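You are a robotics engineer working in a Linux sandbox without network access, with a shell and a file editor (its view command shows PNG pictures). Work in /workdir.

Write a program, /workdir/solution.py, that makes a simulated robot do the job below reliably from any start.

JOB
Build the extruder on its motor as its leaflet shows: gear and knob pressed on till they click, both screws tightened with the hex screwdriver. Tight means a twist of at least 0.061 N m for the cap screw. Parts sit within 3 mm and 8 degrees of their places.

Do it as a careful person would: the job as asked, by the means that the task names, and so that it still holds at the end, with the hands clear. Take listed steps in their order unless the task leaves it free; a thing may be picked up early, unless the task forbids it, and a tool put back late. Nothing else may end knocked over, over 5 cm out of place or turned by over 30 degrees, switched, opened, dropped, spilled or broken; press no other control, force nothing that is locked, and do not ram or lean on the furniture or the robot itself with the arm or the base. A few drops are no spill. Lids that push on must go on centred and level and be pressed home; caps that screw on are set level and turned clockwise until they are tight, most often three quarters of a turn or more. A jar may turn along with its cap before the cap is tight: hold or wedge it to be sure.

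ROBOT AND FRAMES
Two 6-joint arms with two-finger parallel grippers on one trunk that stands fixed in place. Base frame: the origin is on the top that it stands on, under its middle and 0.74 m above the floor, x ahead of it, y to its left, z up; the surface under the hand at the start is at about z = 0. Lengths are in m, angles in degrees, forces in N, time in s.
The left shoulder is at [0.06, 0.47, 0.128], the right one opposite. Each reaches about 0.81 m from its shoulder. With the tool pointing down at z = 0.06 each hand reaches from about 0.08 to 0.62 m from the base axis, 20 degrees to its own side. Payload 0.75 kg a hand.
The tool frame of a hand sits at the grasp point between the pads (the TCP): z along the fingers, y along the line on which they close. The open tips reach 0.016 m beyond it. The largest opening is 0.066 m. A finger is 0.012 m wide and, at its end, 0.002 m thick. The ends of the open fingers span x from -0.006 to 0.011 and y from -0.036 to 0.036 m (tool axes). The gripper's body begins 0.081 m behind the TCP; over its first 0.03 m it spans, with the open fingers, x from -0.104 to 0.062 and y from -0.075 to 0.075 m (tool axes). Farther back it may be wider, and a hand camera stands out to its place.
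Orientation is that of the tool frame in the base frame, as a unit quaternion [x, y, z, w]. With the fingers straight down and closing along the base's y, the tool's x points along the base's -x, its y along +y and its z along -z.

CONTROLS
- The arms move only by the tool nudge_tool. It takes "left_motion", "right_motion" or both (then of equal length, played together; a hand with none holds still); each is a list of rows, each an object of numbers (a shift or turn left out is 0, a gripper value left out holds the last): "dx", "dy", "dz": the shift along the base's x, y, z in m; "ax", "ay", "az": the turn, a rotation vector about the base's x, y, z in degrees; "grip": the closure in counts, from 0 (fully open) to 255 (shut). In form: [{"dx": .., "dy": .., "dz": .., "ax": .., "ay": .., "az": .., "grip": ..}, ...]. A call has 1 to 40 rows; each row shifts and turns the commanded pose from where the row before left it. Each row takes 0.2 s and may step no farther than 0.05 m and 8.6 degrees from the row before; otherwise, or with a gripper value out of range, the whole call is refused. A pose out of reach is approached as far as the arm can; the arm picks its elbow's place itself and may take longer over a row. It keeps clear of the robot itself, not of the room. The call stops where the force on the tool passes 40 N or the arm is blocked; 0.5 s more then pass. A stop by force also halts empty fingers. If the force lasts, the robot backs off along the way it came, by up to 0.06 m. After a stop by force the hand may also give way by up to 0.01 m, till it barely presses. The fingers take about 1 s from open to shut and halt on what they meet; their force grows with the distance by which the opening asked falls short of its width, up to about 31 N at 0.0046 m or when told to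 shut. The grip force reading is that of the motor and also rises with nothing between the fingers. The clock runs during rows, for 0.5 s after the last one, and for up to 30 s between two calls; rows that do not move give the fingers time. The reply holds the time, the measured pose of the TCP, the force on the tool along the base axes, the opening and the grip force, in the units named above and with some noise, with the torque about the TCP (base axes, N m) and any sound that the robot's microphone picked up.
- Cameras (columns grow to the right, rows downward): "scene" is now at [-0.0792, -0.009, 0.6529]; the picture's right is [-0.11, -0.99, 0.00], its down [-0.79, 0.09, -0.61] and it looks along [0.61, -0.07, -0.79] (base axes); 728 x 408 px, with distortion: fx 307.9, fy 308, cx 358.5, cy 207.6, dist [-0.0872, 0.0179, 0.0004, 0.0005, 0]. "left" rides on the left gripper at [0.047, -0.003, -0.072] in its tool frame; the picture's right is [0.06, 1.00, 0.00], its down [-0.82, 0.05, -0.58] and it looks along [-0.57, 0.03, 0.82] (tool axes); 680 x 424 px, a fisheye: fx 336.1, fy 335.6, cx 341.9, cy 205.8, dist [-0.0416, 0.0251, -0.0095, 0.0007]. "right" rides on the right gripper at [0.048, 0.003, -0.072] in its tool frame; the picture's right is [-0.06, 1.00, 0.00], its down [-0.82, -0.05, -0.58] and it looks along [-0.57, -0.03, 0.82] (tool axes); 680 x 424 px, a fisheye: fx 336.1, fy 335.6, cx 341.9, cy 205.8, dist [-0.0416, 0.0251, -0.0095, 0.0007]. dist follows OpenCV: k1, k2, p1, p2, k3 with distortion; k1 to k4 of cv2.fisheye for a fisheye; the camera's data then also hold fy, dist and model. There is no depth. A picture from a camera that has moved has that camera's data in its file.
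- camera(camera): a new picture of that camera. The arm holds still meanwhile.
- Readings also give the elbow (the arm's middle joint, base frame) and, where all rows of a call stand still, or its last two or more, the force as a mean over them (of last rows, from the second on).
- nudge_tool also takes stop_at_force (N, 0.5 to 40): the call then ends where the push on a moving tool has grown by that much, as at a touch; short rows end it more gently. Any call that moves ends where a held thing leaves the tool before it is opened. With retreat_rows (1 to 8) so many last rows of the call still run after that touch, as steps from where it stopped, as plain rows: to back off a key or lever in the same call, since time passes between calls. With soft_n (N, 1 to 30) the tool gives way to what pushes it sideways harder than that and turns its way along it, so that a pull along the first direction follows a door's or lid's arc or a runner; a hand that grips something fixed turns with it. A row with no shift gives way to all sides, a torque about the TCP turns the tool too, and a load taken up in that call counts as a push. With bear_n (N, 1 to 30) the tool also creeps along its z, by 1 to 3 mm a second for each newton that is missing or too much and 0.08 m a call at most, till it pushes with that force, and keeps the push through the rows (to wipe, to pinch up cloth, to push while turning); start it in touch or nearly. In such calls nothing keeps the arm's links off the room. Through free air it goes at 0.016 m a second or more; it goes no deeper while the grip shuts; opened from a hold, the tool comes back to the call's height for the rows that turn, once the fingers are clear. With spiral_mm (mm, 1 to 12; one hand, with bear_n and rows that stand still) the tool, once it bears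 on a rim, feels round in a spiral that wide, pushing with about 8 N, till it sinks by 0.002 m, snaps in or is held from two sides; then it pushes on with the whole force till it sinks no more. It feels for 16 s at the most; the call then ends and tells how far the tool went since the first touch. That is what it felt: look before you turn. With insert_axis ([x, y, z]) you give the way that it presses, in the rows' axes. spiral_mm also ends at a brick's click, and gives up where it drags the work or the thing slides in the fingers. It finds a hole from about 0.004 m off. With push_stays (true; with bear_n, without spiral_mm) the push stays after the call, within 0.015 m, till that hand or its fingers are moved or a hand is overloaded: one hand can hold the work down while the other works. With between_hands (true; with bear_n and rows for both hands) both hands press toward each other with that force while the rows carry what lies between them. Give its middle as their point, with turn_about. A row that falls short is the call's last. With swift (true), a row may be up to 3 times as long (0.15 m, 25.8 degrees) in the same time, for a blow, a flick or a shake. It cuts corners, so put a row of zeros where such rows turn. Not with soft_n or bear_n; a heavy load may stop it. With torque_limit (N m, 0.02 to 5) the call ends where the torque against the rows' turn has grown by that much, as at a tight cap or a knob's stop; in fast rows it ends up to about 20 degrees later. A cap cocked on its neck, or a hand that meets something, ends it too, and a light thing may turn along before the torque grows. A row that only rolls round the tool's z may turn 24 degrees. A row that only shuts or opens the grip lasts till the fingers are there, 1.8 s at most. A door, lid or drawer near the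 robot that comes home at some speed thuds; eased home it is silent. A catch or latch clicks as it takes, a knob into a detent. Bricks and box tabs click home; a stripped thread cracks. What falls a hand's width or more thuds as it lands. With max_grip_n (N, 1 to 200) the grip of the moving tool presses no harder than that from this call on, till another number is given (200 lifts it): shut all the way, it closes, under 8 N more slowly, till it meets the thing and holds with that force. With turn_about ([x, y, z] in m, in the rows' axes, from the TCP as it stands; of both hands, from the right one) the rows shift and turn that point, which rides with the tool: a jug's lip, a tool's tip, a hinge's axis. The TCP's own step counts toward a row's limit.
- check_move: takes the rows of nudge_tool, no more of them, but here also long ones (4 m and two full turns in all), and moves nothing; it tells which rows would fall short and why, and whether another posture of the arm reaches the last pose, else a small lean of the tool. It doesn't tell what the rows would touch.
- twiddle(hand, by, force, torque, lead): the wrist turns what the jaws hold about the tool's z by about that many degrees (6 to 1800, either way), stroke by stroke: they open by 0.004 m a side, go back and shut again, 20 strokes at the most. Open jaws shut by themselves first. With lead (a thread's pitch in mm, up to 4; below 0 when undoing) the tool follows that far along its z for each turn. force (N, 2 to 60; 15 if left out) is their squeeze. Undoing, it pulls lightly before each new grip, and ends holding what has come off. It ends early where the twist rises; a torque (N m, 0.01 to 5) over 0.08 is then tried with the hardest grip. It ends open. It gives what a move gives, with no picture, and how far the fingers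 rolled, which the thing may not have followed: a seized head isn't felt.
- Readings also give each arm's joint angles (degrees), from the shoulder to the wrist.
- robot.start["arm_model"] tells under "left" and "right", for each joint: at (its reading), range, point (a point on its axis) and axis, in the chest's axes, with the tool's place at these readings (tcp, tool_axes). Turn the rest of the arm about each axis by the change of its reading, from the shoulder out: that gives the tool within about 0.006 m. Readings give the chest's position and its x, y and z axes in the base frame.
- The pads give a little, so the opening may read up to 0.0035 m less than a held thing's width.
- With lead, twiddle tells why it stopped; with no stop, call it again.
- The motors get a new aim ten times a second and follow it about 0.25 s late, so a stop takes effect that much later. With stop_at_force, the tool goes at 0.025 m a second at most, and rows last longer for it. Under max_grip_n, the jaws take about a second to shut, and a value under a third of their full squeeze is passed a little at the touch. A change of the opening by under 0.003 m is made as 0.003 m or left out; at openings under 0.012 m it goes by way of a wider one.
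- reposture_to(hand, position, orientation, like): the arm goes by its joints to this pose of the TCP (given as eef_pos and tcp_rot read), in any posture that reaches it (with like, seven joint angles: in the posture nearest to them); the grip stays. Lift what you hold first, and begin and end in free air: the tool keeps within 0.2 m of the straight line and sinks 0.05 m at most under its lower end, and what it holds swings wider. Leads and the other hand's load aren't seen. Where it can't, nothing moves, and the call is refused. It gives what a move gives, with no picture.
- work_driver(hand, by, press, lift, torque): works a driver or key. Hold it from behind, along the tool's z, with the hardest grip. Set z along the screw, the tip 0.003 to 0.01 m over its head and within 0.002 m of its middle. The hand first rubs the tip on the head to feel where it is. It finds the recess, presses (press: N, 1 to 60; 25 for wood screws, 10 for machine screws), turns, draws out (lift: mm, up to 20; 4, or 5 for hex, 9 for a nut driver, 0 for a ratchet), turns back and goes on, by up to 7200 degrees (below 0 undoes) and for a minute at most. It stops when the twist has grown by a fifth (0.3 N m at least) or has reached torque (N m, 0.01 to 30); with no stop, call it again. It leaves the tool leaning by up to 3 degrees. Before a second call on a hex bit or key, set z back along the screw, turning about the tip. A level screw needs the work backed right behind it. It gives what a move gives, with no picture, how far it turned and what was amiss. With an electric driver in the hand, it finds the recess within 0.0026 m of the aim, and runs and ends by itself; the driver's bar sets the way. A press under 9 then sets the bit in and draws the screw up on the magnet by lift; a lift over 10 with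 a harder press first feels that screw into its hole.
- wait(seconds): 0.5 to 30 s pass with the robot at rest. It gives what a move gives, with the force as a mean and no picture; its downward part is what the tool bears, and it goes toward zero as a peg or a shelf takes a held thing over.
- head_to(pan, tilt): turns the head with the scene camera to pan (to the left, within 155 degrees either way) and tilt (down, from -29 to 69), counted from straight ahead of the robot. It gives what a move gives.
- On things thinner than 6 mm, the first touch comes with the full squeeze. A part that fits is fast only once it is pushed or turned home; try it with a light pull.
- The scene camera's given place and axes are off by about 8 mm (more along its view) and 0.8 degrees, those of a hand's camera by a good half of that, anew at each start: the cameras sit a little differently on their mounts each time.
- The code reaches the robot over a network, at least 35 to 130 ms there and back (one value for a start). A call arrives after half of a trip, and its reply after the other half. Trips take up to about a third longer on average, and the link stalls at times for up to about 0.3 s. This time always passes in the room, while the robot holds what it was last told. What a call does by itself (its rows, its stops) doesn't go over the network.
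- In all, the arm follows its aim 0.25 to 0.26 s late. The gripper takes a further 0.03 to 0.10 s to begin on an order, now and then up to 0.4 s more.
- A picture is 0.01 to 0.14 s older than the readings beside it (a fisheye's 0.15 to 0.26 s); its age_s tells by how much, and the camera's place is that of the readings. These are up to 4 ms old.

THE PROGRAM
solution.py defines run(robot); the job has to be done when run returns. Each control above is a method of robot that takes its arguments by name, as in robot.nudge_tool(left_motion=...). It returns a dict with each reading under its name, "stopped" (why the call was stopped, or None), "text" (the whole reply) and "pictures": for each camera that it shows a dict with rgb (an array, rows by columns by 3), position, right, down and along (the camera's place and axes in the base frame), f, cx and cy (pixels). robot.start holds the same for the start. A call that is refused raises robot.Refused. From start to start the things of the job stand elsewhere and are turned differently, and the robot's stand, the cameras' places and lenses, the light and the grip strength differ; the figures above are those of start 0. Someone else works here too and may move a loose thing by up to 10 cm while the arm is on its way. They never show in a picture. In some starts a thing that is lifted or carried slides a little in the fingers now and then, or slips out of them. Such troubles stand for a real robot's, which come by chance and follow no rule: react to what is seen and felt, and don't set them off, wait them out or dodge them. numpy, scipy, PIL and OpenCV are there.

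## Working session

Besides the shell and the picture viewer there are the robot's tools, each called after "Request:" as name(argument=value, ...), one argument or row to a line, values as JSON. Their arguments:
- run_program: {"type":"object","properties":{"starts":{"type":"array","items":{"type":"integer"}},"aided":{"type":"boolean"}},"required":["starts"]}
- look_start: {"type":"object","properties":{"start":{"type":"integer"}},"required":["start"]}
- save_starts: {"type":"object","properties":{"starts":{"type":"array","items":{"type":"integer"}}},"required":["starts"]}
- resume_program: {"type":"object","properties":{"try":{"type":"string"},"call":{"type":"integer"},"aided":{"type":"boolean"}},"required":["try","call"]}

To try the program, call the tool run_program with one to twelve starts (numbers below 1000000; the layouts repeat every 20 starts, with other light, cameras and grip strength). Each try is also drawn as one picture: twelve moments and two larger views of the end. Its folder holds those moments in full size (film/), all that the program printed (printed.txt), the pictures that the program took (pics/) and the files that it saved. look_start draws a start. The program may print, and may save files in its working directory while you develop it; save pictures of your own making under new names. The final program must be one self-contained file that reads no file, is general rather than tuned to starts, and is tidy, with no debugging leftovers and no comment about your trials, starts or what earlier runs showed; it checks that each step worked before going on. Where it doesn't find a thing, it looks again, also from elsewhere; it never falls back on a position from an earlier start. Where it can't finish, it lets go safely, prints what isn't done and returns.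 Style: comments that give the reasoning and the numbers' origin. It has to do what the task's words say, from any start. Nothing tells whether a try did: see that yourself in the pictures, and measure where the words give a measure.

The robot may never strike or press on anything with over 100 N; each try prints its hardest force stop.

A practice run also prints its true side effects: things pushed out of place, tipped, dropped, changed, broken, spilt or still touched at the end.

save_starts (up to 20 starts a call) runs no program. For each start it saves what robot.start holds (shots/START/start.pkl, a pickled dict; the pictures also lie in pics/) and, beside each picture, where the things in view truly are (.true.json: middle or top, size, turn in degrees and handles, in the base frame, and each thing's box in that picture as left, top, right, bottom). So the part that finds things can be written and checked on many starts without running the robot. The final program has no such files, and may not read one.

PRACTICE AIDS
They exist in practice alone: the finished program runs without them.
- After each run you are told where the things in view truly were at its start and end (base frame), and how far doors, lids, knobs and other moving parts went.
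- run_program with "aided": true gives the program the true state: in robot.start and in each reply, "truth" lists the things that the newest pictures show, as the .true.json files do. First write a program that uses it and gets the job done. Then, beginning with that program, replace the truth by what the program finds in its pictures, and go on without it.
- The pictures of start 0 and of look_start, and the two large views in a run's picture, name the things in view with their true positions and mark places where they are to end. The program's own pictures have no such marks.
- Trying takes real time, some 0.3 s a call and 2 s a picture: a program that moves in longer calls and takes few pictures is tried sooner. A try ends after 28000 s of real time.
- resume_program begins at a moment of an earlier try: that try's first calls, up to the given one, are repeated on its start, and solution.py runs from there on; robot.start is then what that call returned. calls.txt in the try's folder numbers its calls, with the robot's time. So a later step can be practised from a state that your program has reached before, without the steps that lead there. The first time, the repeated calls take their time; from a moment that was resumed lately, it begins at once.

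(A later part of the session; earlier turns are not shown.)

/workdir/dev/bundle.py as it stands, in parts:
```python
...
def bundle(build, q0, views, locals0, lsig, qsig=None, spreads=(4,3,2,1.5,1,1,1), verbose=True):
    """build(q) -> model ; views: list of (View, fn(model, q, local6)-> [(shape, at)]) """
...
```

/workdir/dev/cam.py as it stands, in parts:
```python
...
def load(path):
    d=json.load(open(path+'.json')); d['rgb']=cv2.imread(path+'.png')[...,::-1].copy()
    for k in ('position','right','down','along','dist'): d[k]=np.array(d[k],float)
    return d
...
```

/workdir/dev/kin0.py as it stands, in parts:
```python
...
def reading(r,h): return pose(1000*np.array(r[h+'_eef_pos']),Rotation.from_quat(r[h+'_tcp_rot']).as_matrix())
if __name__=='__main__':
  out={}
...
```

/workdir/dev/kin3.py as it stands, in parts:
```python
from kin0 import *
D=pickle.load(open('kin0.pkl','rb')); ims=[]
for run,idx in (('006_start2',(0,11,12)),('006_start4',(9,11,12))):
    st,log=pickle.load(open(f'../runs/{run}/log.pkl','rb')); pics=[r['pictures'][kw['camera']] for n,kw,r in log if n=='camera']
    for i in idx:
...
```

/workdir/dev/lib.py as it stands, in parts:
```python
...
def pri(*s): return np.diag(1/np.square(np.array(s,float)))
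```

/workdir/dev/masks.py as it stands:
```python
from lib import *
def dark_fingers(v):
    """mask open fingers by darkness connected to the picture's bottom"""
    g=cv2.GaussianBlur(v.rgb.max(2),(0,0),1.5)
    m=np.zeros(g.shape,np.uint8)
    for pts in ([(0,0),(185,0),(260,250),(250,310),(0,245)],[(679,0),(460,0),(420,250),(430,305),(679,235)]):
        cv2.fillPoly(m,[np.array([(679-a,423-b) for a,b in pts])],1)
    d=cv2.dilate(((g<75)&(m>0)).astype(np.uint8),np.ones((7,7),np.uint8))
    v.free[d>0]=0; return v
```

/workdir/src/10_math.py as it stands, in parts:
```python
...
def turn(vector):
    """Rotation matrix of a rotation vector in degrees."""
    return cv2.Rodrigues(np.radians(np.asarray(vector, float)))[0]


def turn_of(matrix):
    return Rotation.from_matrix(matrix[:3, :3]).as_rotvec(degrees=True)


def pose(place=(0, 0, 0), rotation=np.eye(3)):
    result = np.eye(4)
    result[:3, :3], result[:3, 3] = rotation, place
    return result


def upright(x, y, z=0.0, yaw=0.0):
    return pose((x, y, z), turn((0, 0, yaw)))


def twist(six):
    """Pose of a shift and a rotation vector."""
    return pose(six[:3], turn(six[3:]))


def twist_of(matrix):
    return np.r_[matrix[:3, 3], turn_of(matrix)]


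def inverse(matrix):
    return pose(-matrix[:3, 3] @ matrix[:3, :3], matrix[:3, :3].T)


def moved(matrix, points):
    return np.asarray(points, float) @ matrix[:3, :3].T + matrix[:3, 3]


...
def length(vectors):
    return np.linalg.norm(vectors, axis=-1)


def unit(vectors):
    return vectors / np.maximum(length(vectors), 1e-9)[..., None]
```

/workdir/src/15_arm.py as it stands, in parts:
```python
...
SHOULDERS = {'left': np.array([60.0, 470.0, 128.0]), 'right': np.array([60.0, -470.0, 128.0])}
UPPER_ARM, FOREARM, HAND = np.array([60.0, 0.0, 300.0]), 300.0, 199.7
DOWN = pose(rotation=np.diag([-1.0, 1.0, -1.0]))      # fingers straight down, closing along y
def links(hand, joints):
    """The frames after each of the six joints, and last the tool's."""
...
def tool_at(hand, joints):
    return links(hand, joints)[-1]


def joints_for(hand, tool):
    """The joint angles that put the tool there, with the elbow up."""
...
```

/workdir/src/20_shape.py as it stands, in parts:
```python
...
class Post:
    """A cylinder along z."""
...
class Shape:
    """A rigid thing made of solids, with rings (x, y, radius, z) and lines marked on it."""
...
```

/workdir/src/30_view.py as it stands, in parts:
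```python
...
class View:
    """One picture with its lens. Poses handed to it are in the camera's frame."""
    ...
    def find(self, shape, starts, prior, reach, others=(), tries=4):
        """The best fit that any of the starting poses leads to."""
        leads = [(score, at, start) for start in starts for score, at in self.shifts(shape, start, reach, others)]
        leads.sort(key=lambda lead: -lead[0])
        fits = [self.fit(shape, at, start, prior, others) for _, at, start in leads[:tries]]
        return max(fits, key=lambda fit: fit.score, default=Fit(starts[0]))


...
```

View /workdir/dev/b.png

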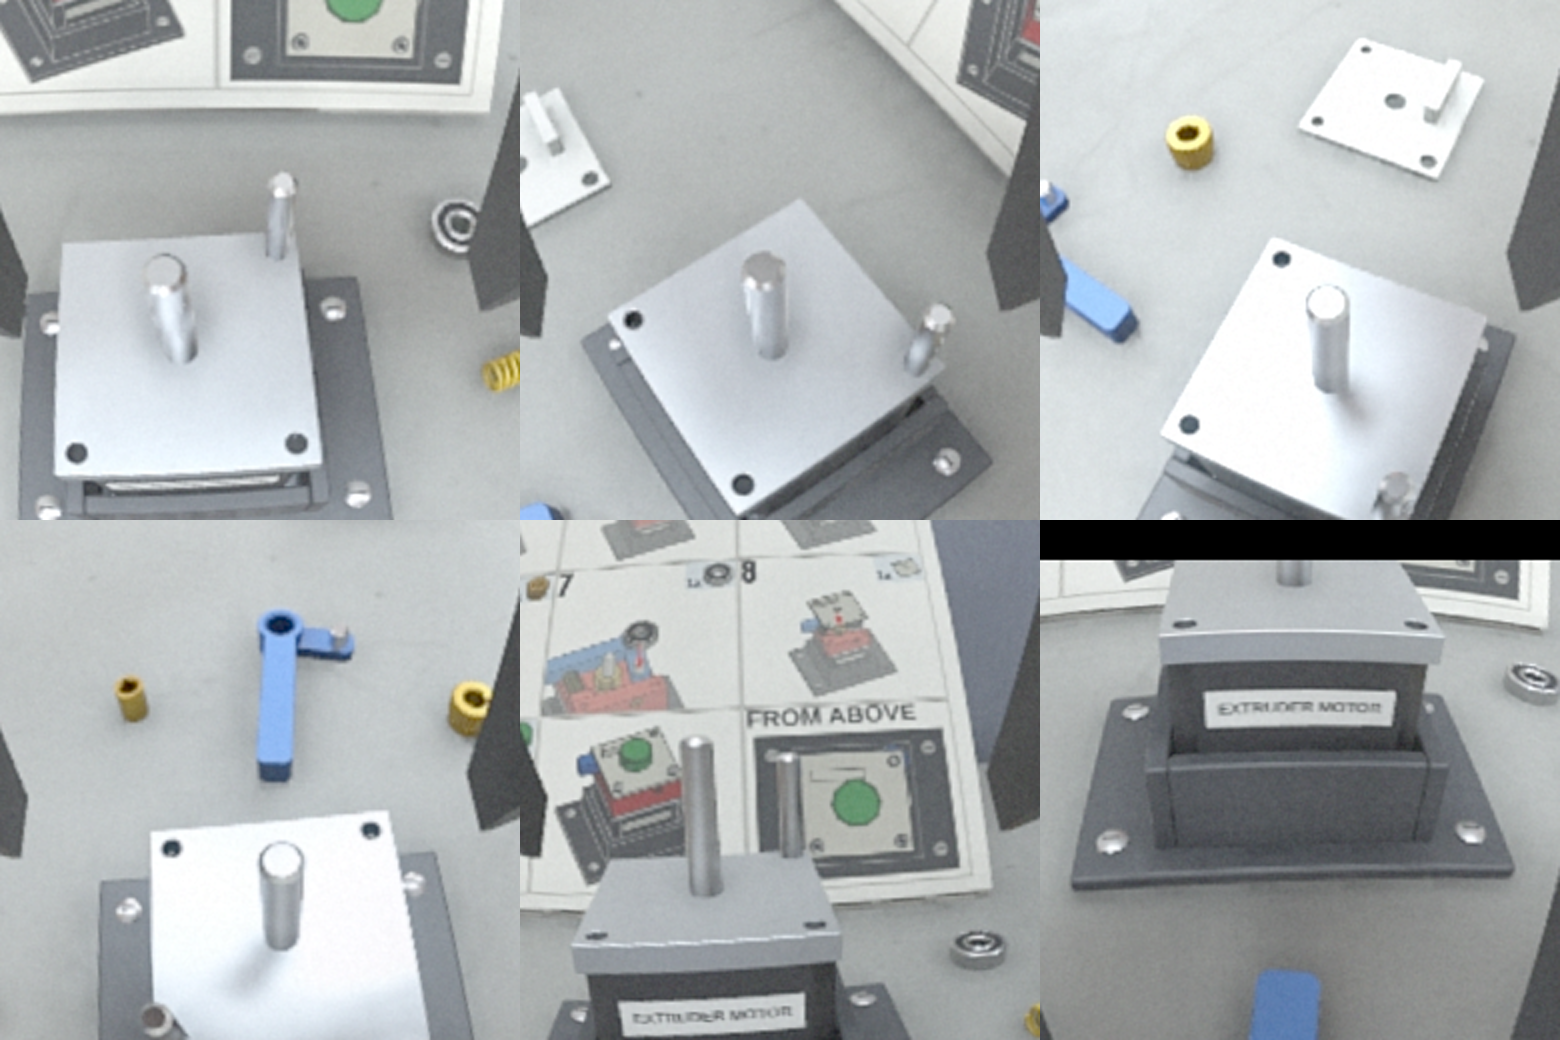

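```bash
cd /workdir/dev; cat > kin4.py <<'EOF'
from lib import *
from masks import *
from scipy.optimize import least_squares
from bundle import bundle
def build(q):
    h=23.52
    return Shape([box(-q['bx'],q['bx'],-q['by'],q['by'],0,q['zb']),box(-34.5,34.5,-34.5,34.5,3,28,plain=True),box(-27.7,27.7,-27.7,27.7,28,q['zu'],plain=True),box(-q['t'],q['t'],-q['t'],q['t'],q['zu'],q['zt']),
      Post(0,0,q['rS'],q['zt'],q['zS']),Post(h,-h,q['rP'],q['zt'],q['zP'])],
      rings=[(-h,s*h,q['rh'],q['zt']) for s in (1,-1)]+[(i*q['sx'],j*q['sy'],q['rs'],q['zs']) for i in (1,-1) for j in (1,-1)],spacing=1.2)
Q=dict(bx=41.8,by=54.8,zb=3.4,t=28.56,zu=52.3,zt=59.0,rS=3.87,zS=97,rP=2.87,zP=87.3,rh=2.15,sx=30.5,sy=45.2,rs=3.4,zs=3.8)
def torques(h,q):
    F=links(h,q); coms=[(1,moved(F[1],(20,0,200)),0.8),(2,moved(F[2],(0,0,100)),0.32),(3,moved(F[3],(0,0,250)),0.41),(5,moved(F[5],(-10,0,85)),1.0)]
    t=np.zeros(6)
    for j,ax in enumerate((2,1,1,2,1,2)):
        for k,c,m in coms:
            if k>=j: t[j]+=np.cross((c-F[j][:3,3])/1e3,[0,0,-9.81*m])@F[j][:3,ax]
    return t
def model(o,p,use):
    t=o['tau']; d=p[:6]+p[12:18]*t*use[0]+p[18:24]*np.sign(o['dir'])*use[1]+p[24:30]*np.tanh(t/0.1)*use[2]
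    return tool_at(o['h'],o['j']+d)@o['M0']@twist(p[6:12])
def solve(O,use,wob=(0.5,0.15),scale=False):
    def parts(x):
        P={'right':x[:30],'left':x[30:60]}; M=upright(*(np.array(O[0]['M'])+x[60:62]),x[62]); 
        return [twist_of(inverse(o['at'])@inverse(model(o,P[o['h']],use))@M)-0 for o in O],P,M
    Ws=[]
    for o in O:
        A=np.zeros((6,6)); 
        for k in range(6): A[:,k]=twist_of(inverse(o['at'])@twist(0.01*np.eye(6)[k])@o['at'])/0.01
        C=np.linalg.inv(o['info']+1e-4*np.eye(6))*4+A@np.diag(np.square([wob[0]]*3+[wob[1]]*3))@A.T
        Ws.append(np.linalg.cholesky(np.linalg.inv(C)).T)
    sg=np.r_[[2]*6,4,4,4,.5,.5,.5,[0.5]*6,[.3]*6,[.5]*6]; sg=np.r_[sg,sg,5,5,0.01]
    def res(x): return np.r_[np.concatenate([W@e for W,e in zip(Ws,parts(x)[0])]),x/sg]
    r=least_squares(res,np.zeros(63),loss='soft_l1',max_nfev=8); e,P,M=parts(r.x)
    return r.x,P,M,r.cost
if __name__=='__main__':
  D=pickle.load(open('kin0.pkl','rb')); V={}
  for run,obs in D.items():
    st,log=pickle.load(open(f'../runs/{run}/log.pkl','rb')); pics=[r['pictures'][kw['camera']] for n,kw,r in log if n=='camera']
    last=st; dirs={h:np.zeros(6) for h in ('left','right')}; i=0
    from kin0 import reading
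    for n,kw,r in log:
        if n=='camera': obs[i]['dir']=dirs[obs[i]['h']].copy(); i+=1; continue
        for h in dirs:
            d=joints_for(h,reading(r,h))-joints_for(h,reading(last,h)); dirs[h]=np.where(np.abs(d)>0.15,d,dirs[h])
        last=r
    for o,p in zip(obs,pics):
        o['v']=dark_fingers(View(p)); o['j']=joints_for(o['h'],o['tool']); o['tau']=torques(o['h'],o['j'])
    for h in ('left','right'):
        M0=twist(np.median([twist_of(inverse(o['tool'])@o['told']) for o in obs if o['h']==h],0))
        for o in obs:
            if o['h']==h: o['M0']=M0
  for it in range(3):
    m=build(Q)
    for run,obs in D.items():
        O=[o for o in obs if o['score']>0.55] if it==0 else obs
        x,P,M,c=solve(O,(1,0,0)); 
        for o in obs:
            T=inverse(model(o,P[o['h']],(1,0,0)))@M
            f=o['v'].find(m,[T],pri(3,3,3,.4,.4,.4),12,tries=2); f=o['v'].fit(m,f.at,f.at,pri(5,5,5,2,2,2),spreads=(1,1,1))
            o.update(at=f.at,score=f.score,info=f.information,count=f.count)
        print(run,c,np.round([o['score'] for o in obs],2))
    if it<2:
        al=[o for obs in D.values() for o in obs][it::2]
        Q,L=bundle(build,Q,[(o['v'],(lambda at:lambda m,q,l:[(m,at@twist(l))])(o['at'])) for o in al],[np.zeros(6)]*len(al),(3,3,3,1,1,1),spreads=(1.5,1,1),verbose=False); print({k:round(v,2) for k,v in Q.items()})
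  for obs in D.values():
    for o in obs: del o['v']
  pickle.dump(D,open('kin4.pkl','wb'))
EOF
time python3 kin4.py
```

```text
006_start2 416.89535528357976 [0.62 0.67 0.69 0.67 0.76 0.72 0.74 0.74 0.78 0.67 0.64 0.63 0.64 0.63 0.62 0.75 0.72 0.73 0.7  0.77 0.76 0.77 0.76 0.75 0.73]
006_start4 347.89397109577277 [0.71 0.74 0.75 0.73 0.75 0.76 0.82 0.77 0.81 0.69 0.68 0.66 0.68 0.64 0.69 0.74 0.75 0.8  0.71 0.8  0.75 0.83 0.81 0.83 0.79]
006_start6 347.4957100578604 [0.68 0.68 0.73 0.64 0.7  0.71 0.78 0.78 0.79 0.67 0.6  0.61 0.59 0.58 0.63 0.72 0.72 0.73 0.73 0.74 0.76 0.79 0.73 0.8  0.7 ]
006_start1 322.3646103168997 [0.66 0.68 0.7  0.68 0.71 0.7  0.77 0.74 0.8  0.73 0.59 0.62 0.61 0.59 0.61 0.71 0.67 0.73 0.7  0.71 0.73 0.79 0.77 0.83 0.71]
{'bx': 41.89, 'by': 54.85, 'zb': 3.49, 't': 28.6, 'zu': 52.48, 'zt': 59.17, 'rS': 3.85, 'zS': 96.79, 'rP': 2.86, 'zP': 87.23, 'rh': 2.18, 'sx': 30.21, 'sy': 45.23, 'rs': 3.67, 'zs': 4.8}
006_start2 517.0964107633106 [0.63 0.67 0.69 0.68 0.77 0.72 0.74 0.74 0.79 0.68 0.64 0.64 0.64 0.64 0.62 0.77 0.71 0.74 0.72 0.78 0.76 0.77 0.75 0.77 0.75]
006_start4 357.43040978844317 [0.72 0.74 0.75 0.74 0.75 0.76 0.82 0.76 0.82 0.69 0.69 0.67 0.69 0.65 0.7  0.76 0.76 0.81 0.7  0.82 0.76 0.83 0.82 0.84 0.8 ]
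006_start6 369.1663230284198 [0.69 0.67 0.73 0.65 0.71 0.7  0.78 0.77 0.81 0.69 0.61 0.62 0.6  0.6  0.64 0.74 0.73 0.74 0.74 0.75 0.75 0.8  0.73 0.81 0.72]
006_start1 315.87076777980326 [0.68 0.68 0.71 0.69 0.71 0.71 0.77 0.74 0.81 0.74 0.6  0.63 0.62 0.61 0.63 0.72 0.67 0.74 0.7  0.71 0.72 0.8  0.78 0.84 0.72]
{'bx': 41.93, 'by': 54.92, 'zb': 3.36, 't': 28.62, 'zu': 52.47, 'zt': 59.16, 'rS': 3.87, 'zS': 96.72, 'rP': 2.85, 'zP': 87.21, 'rh': 2.16, 'sx': 30.14, 'sy': 45.17, 'rs': 3.8, 'zs': 4.93}
006_start2 521.1529400471985 [0.63 0.67 0.69 0.69 0.77 0.71 0.74 0.74 0.8  0.68 0.64 0.64 0.65 0.64 0.63 0.77 0.72 0.73 0.72 0.78 0.76 0.78 0.76 0.77 0.75]
006_start4 354.83968553410244 [0.72 0.75 0.75 0.74 0.76 0.75 0.83 0.76 0.82 0.69 0.69 0.66 0.69 0.65 0.7  0.76 0.77 0.8  0.71 0.82 0.76 0.84 0.82 0.84 0.8 ]
006_start6 351.39592530222376 [0.7  0.67 0.73 0.65 0.72 0.7  0.78 0.77 0.81 0.69 0.61 0.63 0.61 0.61 0.64 0.75 0.73 0.73 0.74 0.76 0.76 0.8  0.73 0.81 0.71]
006_start1 385.86192954165017 [0.68 0.68 0.7  0.7  0.71 0.7  0.77 0.73 0.81 0.75 0.61 0.63 0.62 0.61 0.63 0.72 0.68 0.74 0.69 0.71 0.72 0.8  0.77 0.85 0.73]
real	1m31.422s
user	2m4.986s
sys	0m1.367s
```

```bash
cd /workdir/dev; cat > kin5.py <<'EOF'
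from kin4 import *
import kin4
from scipy.optimize import least_squares as ls
kin4.least_squares=lambda f,x,**k: ls(f,x,max_nfev=10)
D=pickle.load(open('kin4.pkl','rb'))
for run,O in D.items():
    for use in ((0,0,0),(1,0,0),(1,1,0),(1,0,1),(1,1,1)):
        x,P,M,c=solve(O,use)
        e=np.array([twist_of(inverse(M)@model(o,P[o['h']],use)@o['at']@pose((0,0,80)))-[0,0,80,0,0,0] for o in O])
        print(run[4:],use,round(c,1),'rms',np.sqrt(np.mean(e**2,0)),'motor',M[:2,3])
        if use==(1,1,1):
            for h in P: print('    ',h,'off',P[h][:6],'mnt',P[h][6:12],'\n         sag',P[h][12:18],'dir',P[h][18:24],'play',P[h][24:])
EOF
time python3 kin5.py
```

```text
start2 (0, 0, 0) 278.9 rms [1.3  2.05 1.25 0.42 0.38 0.6 ] motor [336.68 -30.82]
start2 (1, 0, 0) 274.7 rms [1.29 2.02 1.19 0.42 0.37 0.6 ] motor [336.5  -30.24]
start2 (1, 1, 0) 214.7 rms [0.91 1.69 1.24 0.41 0.39 0.48] motor [336.43 -30.48]
start2 (1, 0, 1) 274.0 rms [1.28 2.02 1.18 0.42 0.37 0.6 ] motor [336.39 -30.17]
start2 (1, 1, 1) 214.1 rms [0.91 1.68 1.24 0.42 0.39 0.48] motor [336.28 -30.51]
     right off [-0.78 -0.37  1.05  1.28  1.87 -4.41] mnt [0.15 1.5  1.57 0.29 0.78 0.21] 
         sag [-0.    0.   -0.21  0.16  0.79  0.02] dir [-0.05 -0.12 -0.27 -0.12 -0.28 -0.37] play [-0.   -0.02  0.07  0.   -0.12  0.18]
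     left off [-1.15  0.43  0.84  2.02 -0.96  0.22] mnt [-3.66 -4.92 -1.47 -0.16  0.67  0.55] 
         sag [ 0.   -0.05 -0.05  0.21  0.    0.01] dir [-0.03  0.07 -0.08 -0.06 -0.07 -0.2 ] play [-0.    0.03  0.05 -0.08 -0.13  0.06]
start4 (0, 0, 0) 89.8 rms [0.89 0.99 0.83 0.23 0.2  0.35] motor [293.97 -30.59]
start4 (1, 0, 0) 85.3 rms [0.86 0.95 0.78 0.23 0.21 0.35] motor [292.74 -30.78]
start4 (1, 1, 0) 61.1 rms [0.76 0.94 0.62 0.23 0.19 0.24] motor [292.43 -31.17]
start4 (1, 0, 1) 84.1 rms [0.82 0.91 0.77 0.24 0.2  0.36] motor [292.67 -30.69]
start4 (1, 1, 1) 60.0 rms [0.73 0.89 0.61 0.24 0.19 0.25] motor [292.19 -31.02]
     right off [-1.22 -0.74  0.45  2.34 -0.33 -2.33] mnt [ 2.06 -1.94  1.82 -0.03  0.1  -0.14] 
         sag [-0.    0.06  0.08  0.13  0.07  0.  ] dir [ 0.01 -0.02 -0.04 -0.01 -0.07 -0.01] play [ 0.   -0.05  0.03  0.04 -0.07  0.04]
     left off [ 0.25  0.12  0.87 -1.38 -1.26  0.98] mnt [-0.92  2.4   7.59 -0.14 -0.36 -0.16] 
         sag [ 0.   -0.06 -0.07  0.15  0.31 -0.01] dir [-0.09  0.07 -0.16 -0.04 -0.2  -0.38] play [ 0.    0.01  0.05 -0.04 -0.34 -0.07]
start6 (0, 0, 0) 190.6 rms [1.11 1.44 0.86 0.42 0.25 0.56] motor [299.5   21.96]
start6 (1, 0, 0) 182.6 rms [1.03 1.46 0.83 0.42 0.23 0.55] motor [297.67  21.72]
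start6 (1, 1, 0) 152.2 rms [0.93 1.29 0.88 0.39 0.23 0.42] motor [297.29  21.73]
start6 (1, 0, 1) 181.7 rms [1.05 1.46 0.82 0.41 0.23 0.55] motor [297.78  21.76]
start6 (1, 1, 1) 147.9 rms [0.99 1.27 0.85 0.38 0.23 0.4 ] motor [297.08  21.97]
     right off [ 0.23 -0.46  0.15  0.42 -1.84  0.95] mnt [ 2.22  1.82 -1.4  -0.03  0.21  0.18] 
         sag [ 0.    0.04 -0.15  0.49 -0.36  0.01] dir [-0.   -0.06 -0.07 -0.02 -0.03 -0.16] play [ 0.   -0.03  0.01  0.2   0.19  0.13]
     left off [ 0.5  -1.27  0.96 -0.37 -1.11 -1.41] mnt [-3.81 -4.28 10.71 -0.12 -0.26 -0.23] 
         sag [-0.    0.09 -0.1   0.34 -0.   -0.01] dir [-0.03 -0.16 -0.16 -0.11 -0.48 -0.38] play [-0.   -0.08  0.06  0.23 -0.46 -0.06]
start1 (0, 0, 0) 264.8 rms [1.68 2.12 1.4  0.4  0.24 0.7 ] motor [347.5  -77.77]
start1 (1, 0, 0) 261.4 rms [1.67 2.15 1.31 0.38 0.23 0.69] motor [347.05 -77.74]
start1 (1, 1, 0) 195.3 rms [1.25 1.78 1.35 0.35 0.23 0.52] motor [346.95 -78.38]
start1 (1, 0, 1) 260.8 rms [1.67 2.14 1.31 0.39 0.23 0.69] motor [347.   -77.83]
start1 (1, 1, 1) 193.9 rms [1.25 1.76 1.34 0.36 0.22 0.52] motor [346.67 -78.55]
     right off [-0.02 -0.55 -2.46  0.71 -1.72  2.45] mnt [-2.34  2.05 -1.44  0.01 -0.02  0.21] 
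         sag [-0.    0.04  0.55  0.76  0.28  0.  ] dir [-0.08 -0.12 -0.15 -0.15 -0.23 -0.42] play [-0.   -0.03 -0.15 -0.01 -0.23  0.05]
     left off [ 0.73 -0.43 -0.37 -0.   -0.42  1.23] mnt [-1.15  3.45  2.11 -0.27 -0.24 -0.05] 
         sag [0.   0.05 0.2  0.32 0.05 0.  ] dir [-0.01 -0.15 -0.25  0.02 -0.25 -0.31] play [ 0.   -0.03 -0.02  0.06 -0.06  0.02]
real	0m36.130s
user	0m48.703s
sys	0m0.132s
```

```bash
cd /workdir/dev; cat > kin6.py <<'EOF'
from kin4 import *
import kin4
from scipy.optimize import least_squares as ls
kin4.least_squares=lambda f,x,**k: ls(f,x,max_nfev=10)
D=pickle.load(open('kin4.pkl','rb'))
for run in ('006_start2','006_start1'):
    O=D[run]; use=(1,0,0)
    x,P,M,c=solve(O,use)
    for o in O:
        p=P[o['h']]; tool=M@inverse(o['at'])@inverse(o['M0']@twist(p[6:12]))
        dq=joints_for(o['h'],tool)-o['j']-p[:6]-p[12:18]*o['tau']
        print(o['h'][0],'res',dq,'moved since',joints_for(o['h'],o['told']@inverse(o['M0']))-o['j'],'dir',np.round(o['dir']).astype(int))
EOF
python3 kin6.py
```

```text
r res [ 0.48 -2.82  3.93 -0.78 -1.62  0.47] moved since [-0.01  0.17 -0.3   0.02  0.04 -0.05] dir [ 15  54 -42   0 -11  15]
r res [-0.12 -0.44  0.4   0.19 -0.29  0.79] moved since [-0.08 -0.17  0.33 -0.03 -0.16 -0.07] dir [ -3   5   3   1  -7 -93]
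r res [ 0.74  1.09 -2.14 -1.69  1.78  1.34] moved since [-0.1  -0.14  0.3   0.32 -0.14 -0.23] dir [-12 -21  36  16 -27 -19]
r res [-1.34 -0.14 -0.11  2.41  0.24 -3.8 ] moved since [ 0.04  0.02 -0.06 -0.21  0.14  0.06] dir [ 21 -10  16 -28 -18  79]
r res [-0.17 -0.88  1.41  0.09 -1.23 -1.25] moved since [ 0.02  0.25 -0.29 -0.08  0.2   0.1 ] dir [ 16  20 -27 -15  28  62]
r res [-0.21  0.2  -0.31 -0.28  0.21  0.21] moved since [-0.13  0.02 -0.01  0.22  0.06 -0.28] dir [-10 -35  27  20  -3 -61]
r res [-0.24 -0.64  0.93  0.35 -0.52  0.53] moved since [-0.07  0.03 -0.02 -0.16  0.09 -0.28] dir [ -20   44  -50    7   21 -115]
r res [-0.03  0.85 -1.13 -0.    0.6  -0.98] moved since [-0.1  -0.09  0.22  0.08 -0.06 -0.09] dir [-15 -29  30   8  -7  33]
r res [-0.17  1.33 -2.15  0.08  1.29 -0.46] moved since [-0.02  0.3  -0.49 -0.12  0.25 -0.02] dir [ 21  32 -44 -10  16 172]
r res [ 0.22 -1.01  1.6  -0.31 -1.56  1.39] moved since [-0.06  0.12 -0.16  0.07  0.04 -0.06] dir [  0   0  13   1 -13 -80]
r res [-0.08  0.28 -0.19  0.12  0.03 -0.3 ] moved since [-0.01  0.04 -0.11 -0.03  0.08 -0.08] dir [0 0 0 1 0 0]
r res [-0.1   0.38 -0.25  0.37 -0.1  -0.33] moved since [-0.01  0.12 -0.19  0.04  0.15 -0.01] dir [-1  0 -1 -1  2 -2]
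r res [-0.23  0.17 -0.15  0.4   0.15 -0.49] moved since [-0.    0.12 -0.22 -0.    0.2   0.03] dir [ 0  0 -1 -1  0  2]
r res [ 0.05  0.83 -1.09  0.07  0.55 -0.16] moved since [ 0.01 -0.17  0.19 -0.06 -0.16  0.14] dir [ 0 -1  2 -1 -1 -1]
r res [ 0.19  0.12 -0.31  0.14 -0.02 -0.1 ] moved since [-0.01 -0.05  0.08  0.   -0.08 -0.04] dir [-1  1  1  0 -1 -1]
l res [ 0.01 -1.39  2.45  0.02 -1.24 -0.19] moved since [ 0.07  0.23 -0.51 -0.13  0.21 -0.05] dir [-18  68 -67   0  -1 -18]
l res [-0.01 -0.08  0.19 -0.06 -0.16 -0.59] moved since [ 0.12 -0.14  0.27 -0.1  -0.18  0.14] dir [ 3  6  0 -1 -5 93]
l res [-0.28  0.34 -0.92  0.89  0.81 -0.88] moved since [ 0.02 -0.13  0.29 -0.15 -0.21  0.  ] dir [ 10 -29  52 -14 -37  16]
l res [-0.04  0.15 -0.23 -0.17  0.38  0.32] moved since [ 0.1   0.07 -0.07 -0.04  0.05 -0.14] dir [-19  -8  15  28 -16 -76]
l res [ 0.01  0.33 -0.3   0.    0.2   0.33] moved since [ 0.14  0.03 -0.15 -0.12  0.06  0.09] dir [-13  22 -34  13  32 -55]
l res [-0.61  0.63 -0.48  0.66  0.11 -0.96] moved since [ 0.1  -0.04  0.07 -0.16 -0.01  0.2 ] dir [  8 -36  35 -18  -9  55]
l res [-0.07 -0.75  1.25  0.04 -0.77 -0.5 ] moved since [ 0.03 -0.01 -0.01  0.08 -0.03  0.06] dir [ 19  47 -63  -9  31 116]
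l res [-0.4  -0.06 -0.3   0.27  0.36 -0.6 ] moved since [ 0.04 -0.12  0.16 -0.04 -0.13  0.09] dir [ 11 -35  45  -7 -17 -37]
l res [-0.06 -0.34  0.6   0.14 -0.57  0.22] moved since [ 0.06 -0.03 -0.02 -0.03 -0.12  0.08] dir [ -17   32  -47   10   21 -168]
l res [-0.02 -0.34  0.61  0.07 -0.49 -0.22] moved since [ 0.03  0.   -0.    0.    0.02  0.03] dir [ 0  6  0 -1 -7 80]
r res [-0.25 -0.97  0.91  0.14  0.49 -0.27] moved since [ 0.06  0.05 -0.1   0.05 -0.03  0.03] dir [ 11  44 -28   0 -15  11]
r res [-0.3  -0.29  0.49  0.18 -0.6  -0.14] moved since [ 0.01  0.14 -0.22  0.    0.   -0.21] dir [ -3   5   3   1  -7 -93]
r res [ 0.85  1.11 -1.77 -1.76  1.17  1.41] moved since [ 0.04  0.07  0.03  0.11 -0.14  0.03] dir [-15 -18  30  18 -21 -22]
r res [-0.58 -0.38  0.23  1.18  0.15 -1.63] moved since [ 0.02 -0.06  0.05 -0.21 -0.04  0.13] dir [ 23 -12  17 -27 -19  80]
r res [ 0.27  0.28 -0.57  0.14  0.48 -0.37] moved since [ 0.12  0.07 -0.08  0.05  0.06  0.07] dir [ 19  19 -23 -19  25  69]
r res [ 1.08  1.05 -0.46 -1.3  -0.47  2.47] moved since [-0.06  0.05 -0.05  0.17  0.11 -0.06] dir [-14 -35  21  22   3 -67]
r res [-0.16 -0.61  0.85  0.36 -0.42  1.15] moved since [ 0.08  0.32 -0.47 -0.02  0.12  0.11] dir [ -19   45  -43    6   15 -115]
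r res [ 0.38  1.09 -0.86 -0.06  0.19 -1.41] moved since [ 0.13  0.13 -0.1  -0.03 -0.08  0.07] dir [-18 -26  22   9  -2  31]
r res [-0.07  0.25 -0.3  -0.15 -0.06 -1.18] moved since [ 0.14 -0.1   0.13  0.   -0.12  0.17] dir [ 25  27 -32 -11   9 175]
r res [ 0.02  0.06 -0.19 -0.12  0.12  0.85] moved since [ 0.02  0.02 -0.04  0.02 -0.02 -0.01] dir [  0   0  10   1 -11 -80]
r res [-0.    0.01  0.09  0.02 -0.15  0.08] moved since [ 0.02 -0.06  0.12  0.01 -0.14 -0.03] dir [0 0 0 0 0 0]
r res [-0.01 -0.28  0.51  0.38 -0.67  0.04] moved since [ 0.01 -0.04  0.04  0.01 -0.01  0.03] dir [-1  0 -1 -1  1  0]
r res [-0.19  0.04  0.06  0.22  0.   -0.09] moved since [ 0.04  0.09 -0.13 -0.04  0.1   0.08] dir [ 0  1 -1 -1  0  2]
r res [-0.02  0.41 -0.34  0.03  0.05  0.04] moved since [ 0.04  0.    0.02  0.01 -0.01  0.  ] dir [ 0 -1  1 -1 -1 -1]
r res [ 0.22  0.02 -0.23 -0.03  0.09  0.  ] moved since [-0.02  0.01 -0.01 -0.03  0.03 -0.09] dir [-1  2  1  1  0  0]
l res [ 0.06 -1.44  2.34  0.15 -0.79  0.24] moved since [-0.01 -0.09  0.07  0.   -0.02 -0.06] dir [-21  66 -63   0  -2 -20]
l res [-0.12 -0.65  0.83  0.17 -0.49 -0.96] moved since [-0.02 -0.24  0.46 -0.04 -0.11  0.1 ] dir [ 3  6  1 -1 -6 93]
l res [-0.02  0.32 -0.68  0.35  0.68 -0.29] moved since [-0.05 -0.03 -0.   -0.09  0.14  0.07] dir [  8 -18  35 -12 -32  13]
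l res [ 0.4   0.07 -0.02 -1.02 -0.09  1.26] moved since [-0.04  0.04 -0.13  0.19  0.11 -0.08] dir [-18  -7  14  27 -14 -72]
l res [ 0.11 -0.72  1.66 -0.08 -1.27  0.37] moved since [ 0.04  0.03 -0.12  0.02  0.15  0.  ] dir [-12  26 -45  12  37 -50]
l res [-0.06  0.1  -0.26  0.21  0.14 -0.02] moved since [-0.03 -0.01  0.1   0.04  0.06 -0.06] dir [  7 -41  48 -18 -17  49]
l res [-0.19 -1.2   2.16  0.09 -1.18 -1.04] moved since [-0.08 -0.34  0.64  0.12 -0.28 -0.06] dir [ 18  43 -63  -9  34 115]
l res [-0.39  1.03 -1.6   0.31  0.84  0.26] moved since [-0.07 -0.07  0.13  0.05  0.04 -0.17] dir [ 10 -33  46  -6 -19 -39]
l res [ 0.06 -0.03  0.45  0.09 -0.68  0.4 ] moved since [-0.02 -0.22  0.44  0.09 -0.17 -0.05] dir [ -14   27  -41    9   20 -165]
l res [-0.2   0.28 -0.52  0.15  0.11 -0.55] moved since [-0.06 -0.26  0.54  0.05 -0.31 -0.06] dir [-14   2   6  -1 -10  79]
```

```bash
cd /workdir; cat > dev/exp1.py <<'EOF'

import pickle, time
class Rec:
    def __init__(s, robot): s.r, s.log = robot, []; s.start = robot.start; s.Refused = robot.Refused
    def __getattr__(s, n):
        def f(**kw):
            r = getattr(s.r, n)(**kw); s.log.append((n, kw, r)); return r
        return f
    def save(s): pickle.dump((s.start, s.log), open('log.pkl', 'wb'))
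def reading(r,h): return pose(1000*np.array(r[h+'_eef_pos']),Rotation.from_quat(r[h+'_tcp_rot']).as_matrix())
def row(a,b):
    return dict(zip(('dx','dy','dz','ax','ay','az'),map(float,np.r_[(b[:3,3]-a[:3,3])/1000,turn_of(b[:3,:3]@a[:3,:3].T)])))
class A:
    def __init__(s,r,h): s.r,s.h=r,h; s.cmd=reading(r.start,h); s.last=r.start
    def send(s,poses,**kw):
        rows=[row(a,b) for a,b in zip([s.cmd]+poses[:-1],poses)]
        s.last=s.r.nudge_tool(**{s.h+'_motion':rows},**kw); s.cmd=poses[-1]; return s.last
    def go(s,T,**kw):
        d=T[:3,3]-s.cmd[:3,3]; w=turn_of(T[:3,:3]@s.cmd[:3,:3].T); n=int(max(1,np.ceil(length(d)/35),np.ceil(length(w)/8)))
        return s.send([pose(s.cmd[:3,3]+d*i/n,turn(w*i/n)@s.cmd[:3,:3]) for i in range(1,n+1)],**kw)
def down(x,y,z,yaw=0,pitch=0): return upright(x,y,z,yaw)@pose(rotation=turn((0,pitch,0)))@DOWN
def reach(h,T): return length(moved(T,(0,0,-HAND))-SHOULDERS[h])
def run(robot0):
    robot=Rec(robot0)
    try: go(robot)
    finally: robot.save()
def go(robot):
    L,R=A(robot,'left'),A(robot,'right')
    tr=robot.start['truth']; sc=[t['centre'] for t in tr if t['name']=='hex screwdriver'][0]
    M=np.array([sc[0]*1000-50,sc[1]*1000+251])
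    rng=np.random.default_rng(0)
    home={'left':down(200,330,300),'right':down(200,-330,300)}
    L.go(home['left']); R.go(home['right'])
    robot.camera(camera='scene')
    for a,s in ((R,1),(L,-1)):
        for (dx,dy,z,yaw,pitch) in ((-30,-20,200,0,0),(0,-20,140,90,0),(0,-100,140,90,-20),(-80,-80,130,45,-25),(-120,0,130,0,-25),(-150,-150,200,45,-15),(30,-60,160,140,0),(0,-200,220,90,-10),(0,-20,200,-60,0),(0,-20,140,20,0)):
            T=down(M[0]+dx,M[1]+s*dy,z,s*yaw,pitch)
            while reach(a.h,T)>585: T[:2,3]+=10*unit(SHOULDERS[a.h][:2]-T[:2,3])
            a.go(T); robot.wait(seconds=1.5); robot.camera(camera=a.h)
        T[:2,3]+=25*unit(SHOULDERS[a.h][:2]-T[:2,3]); T[2,3]+=10; a.go(T); q0=joints_for(a.h,T)
        for sg in ((1,1,-1,1,1,1),(-1,-1,1,-1,-1,-1),(1,-1,-1,-1,1,-1),(-1,1,1,1,-1,1)):
            a.go(tool_at(a.h,q0+np.array(sg)*[2,1.5,1.5,4,4,4])); a.go(T); robot.wait(seconds=1.5); robot.camera(camera=a.h)
        if a is R:
            for i in range(70):
                a.send([tool_at(a.h,q0+rng.normal(size=6)*[.35,.6,.6,.6,.6,.8])])
                if i%3==0: robot.wait(seconds=0.5); robot.wait(seconds=0.5)
                if i%10==0: robot.wait(seconds=3.0)
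        a.go(pose(a.cmd[:3,3]+[0,0,80],a.cmd[:3,:3]))
        if a is R:
            H=np.array(sc[:2])*1000
            for (dx,dy,z,yaw,pitch) in ((-110,40,150,0,-10),(-90,60,80,0,0),(-80,120,90,-35,0),(0,140,90,-90,0),(-100,100,200,-35,-10),(-110,0,200,0,-25)):
                T=down(H[0]+dx,H[1]+dy,z,yaw,pitch)
                a.go(pose(np.r_[a.cmd[:2,3],240],a.cmd[:3,:3])); a.go(pose(np.r_[T[:2,3],240],T[:3,:3])); a.go(T); robot.wait(seconds=1.5); robot.camera(camera=a.h)
            a.go(pose(np.r_[a.cmd[:2,3],240],a.cmd[:3,:3]))
        # table touch in front of the motor
        best=max(((x,y) for x in range(130,int(M[0])-95,10) for y in range(-60,61,10)),key=lambda p:min([np.hypot(p[0]-1000*t['centre'][0],p[1]-1000*t['centre'][1])-500*max(t['size'][:2]) for t in tr if 'leaf' not in t['name']]+[70])-0.1*np.hypot(p[0]-M[0],p[1]-M[1]))
        a.go(down(*best,220,0)); a.go(down(*best,40,0)); robot.wait(seconds=1.5); robot.camera(camera=a.h)
        def say(n,r): print(a.h,n,np.round(reading(r,a.h)[:3,3],1),r[a.h+'_wrist_force'],r['time'],r['stopped'])
        say('before',a.last)
        r=robot.nudge_tool(**{a.h+'_motion':[dict(dz=-0.002)]*25},stop_at_force=6); say('touch',r); print(r['text'][:300])
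        say('wait',robot.wait(seconds=1.0)); robot.camera(camera=a.h)
        for i in range(5): say('down',robot.nudge_tool(**{a.h+'_motion':[dict(dz=-0.002)]}))
        for i in range(8): say('up',robot.nudge_tool(**{a.h+'_motion':[dict(dz=0.003)]}))
        r=robot.nudge_tool(**{a.h+'_motion':[dict(dz=0.0)]*10},bear_n=5); say('bear',r); print(r['text'][:300])
        say('wait',robot.wait(seconds=1.0)); robot.camera(camera=a.h)
        r=robot.nudge_tool(**{a.h+'_motion':[dict(dz=0.0)]*15},bear_n=15); say('bear',r)
        say('wait',robot.wait(seconds=1.0)); robot.camera(camera=a.h)
        for i in range(6): say('up',robot.nudge_tool(**{a.h+'_motion':[dict(dz=0.003)]}))
        a.last=robot.nudge_tool(**{a.h+'_motion':[dict(dz=0.04)]*5}); a.cmd=reading(a.last,a.h)
        a.go(home[a.h])
EOF
cat src/10_math.py src/15_arm.py dev/exp1.py > solution.py
```

```text
(no output)
```

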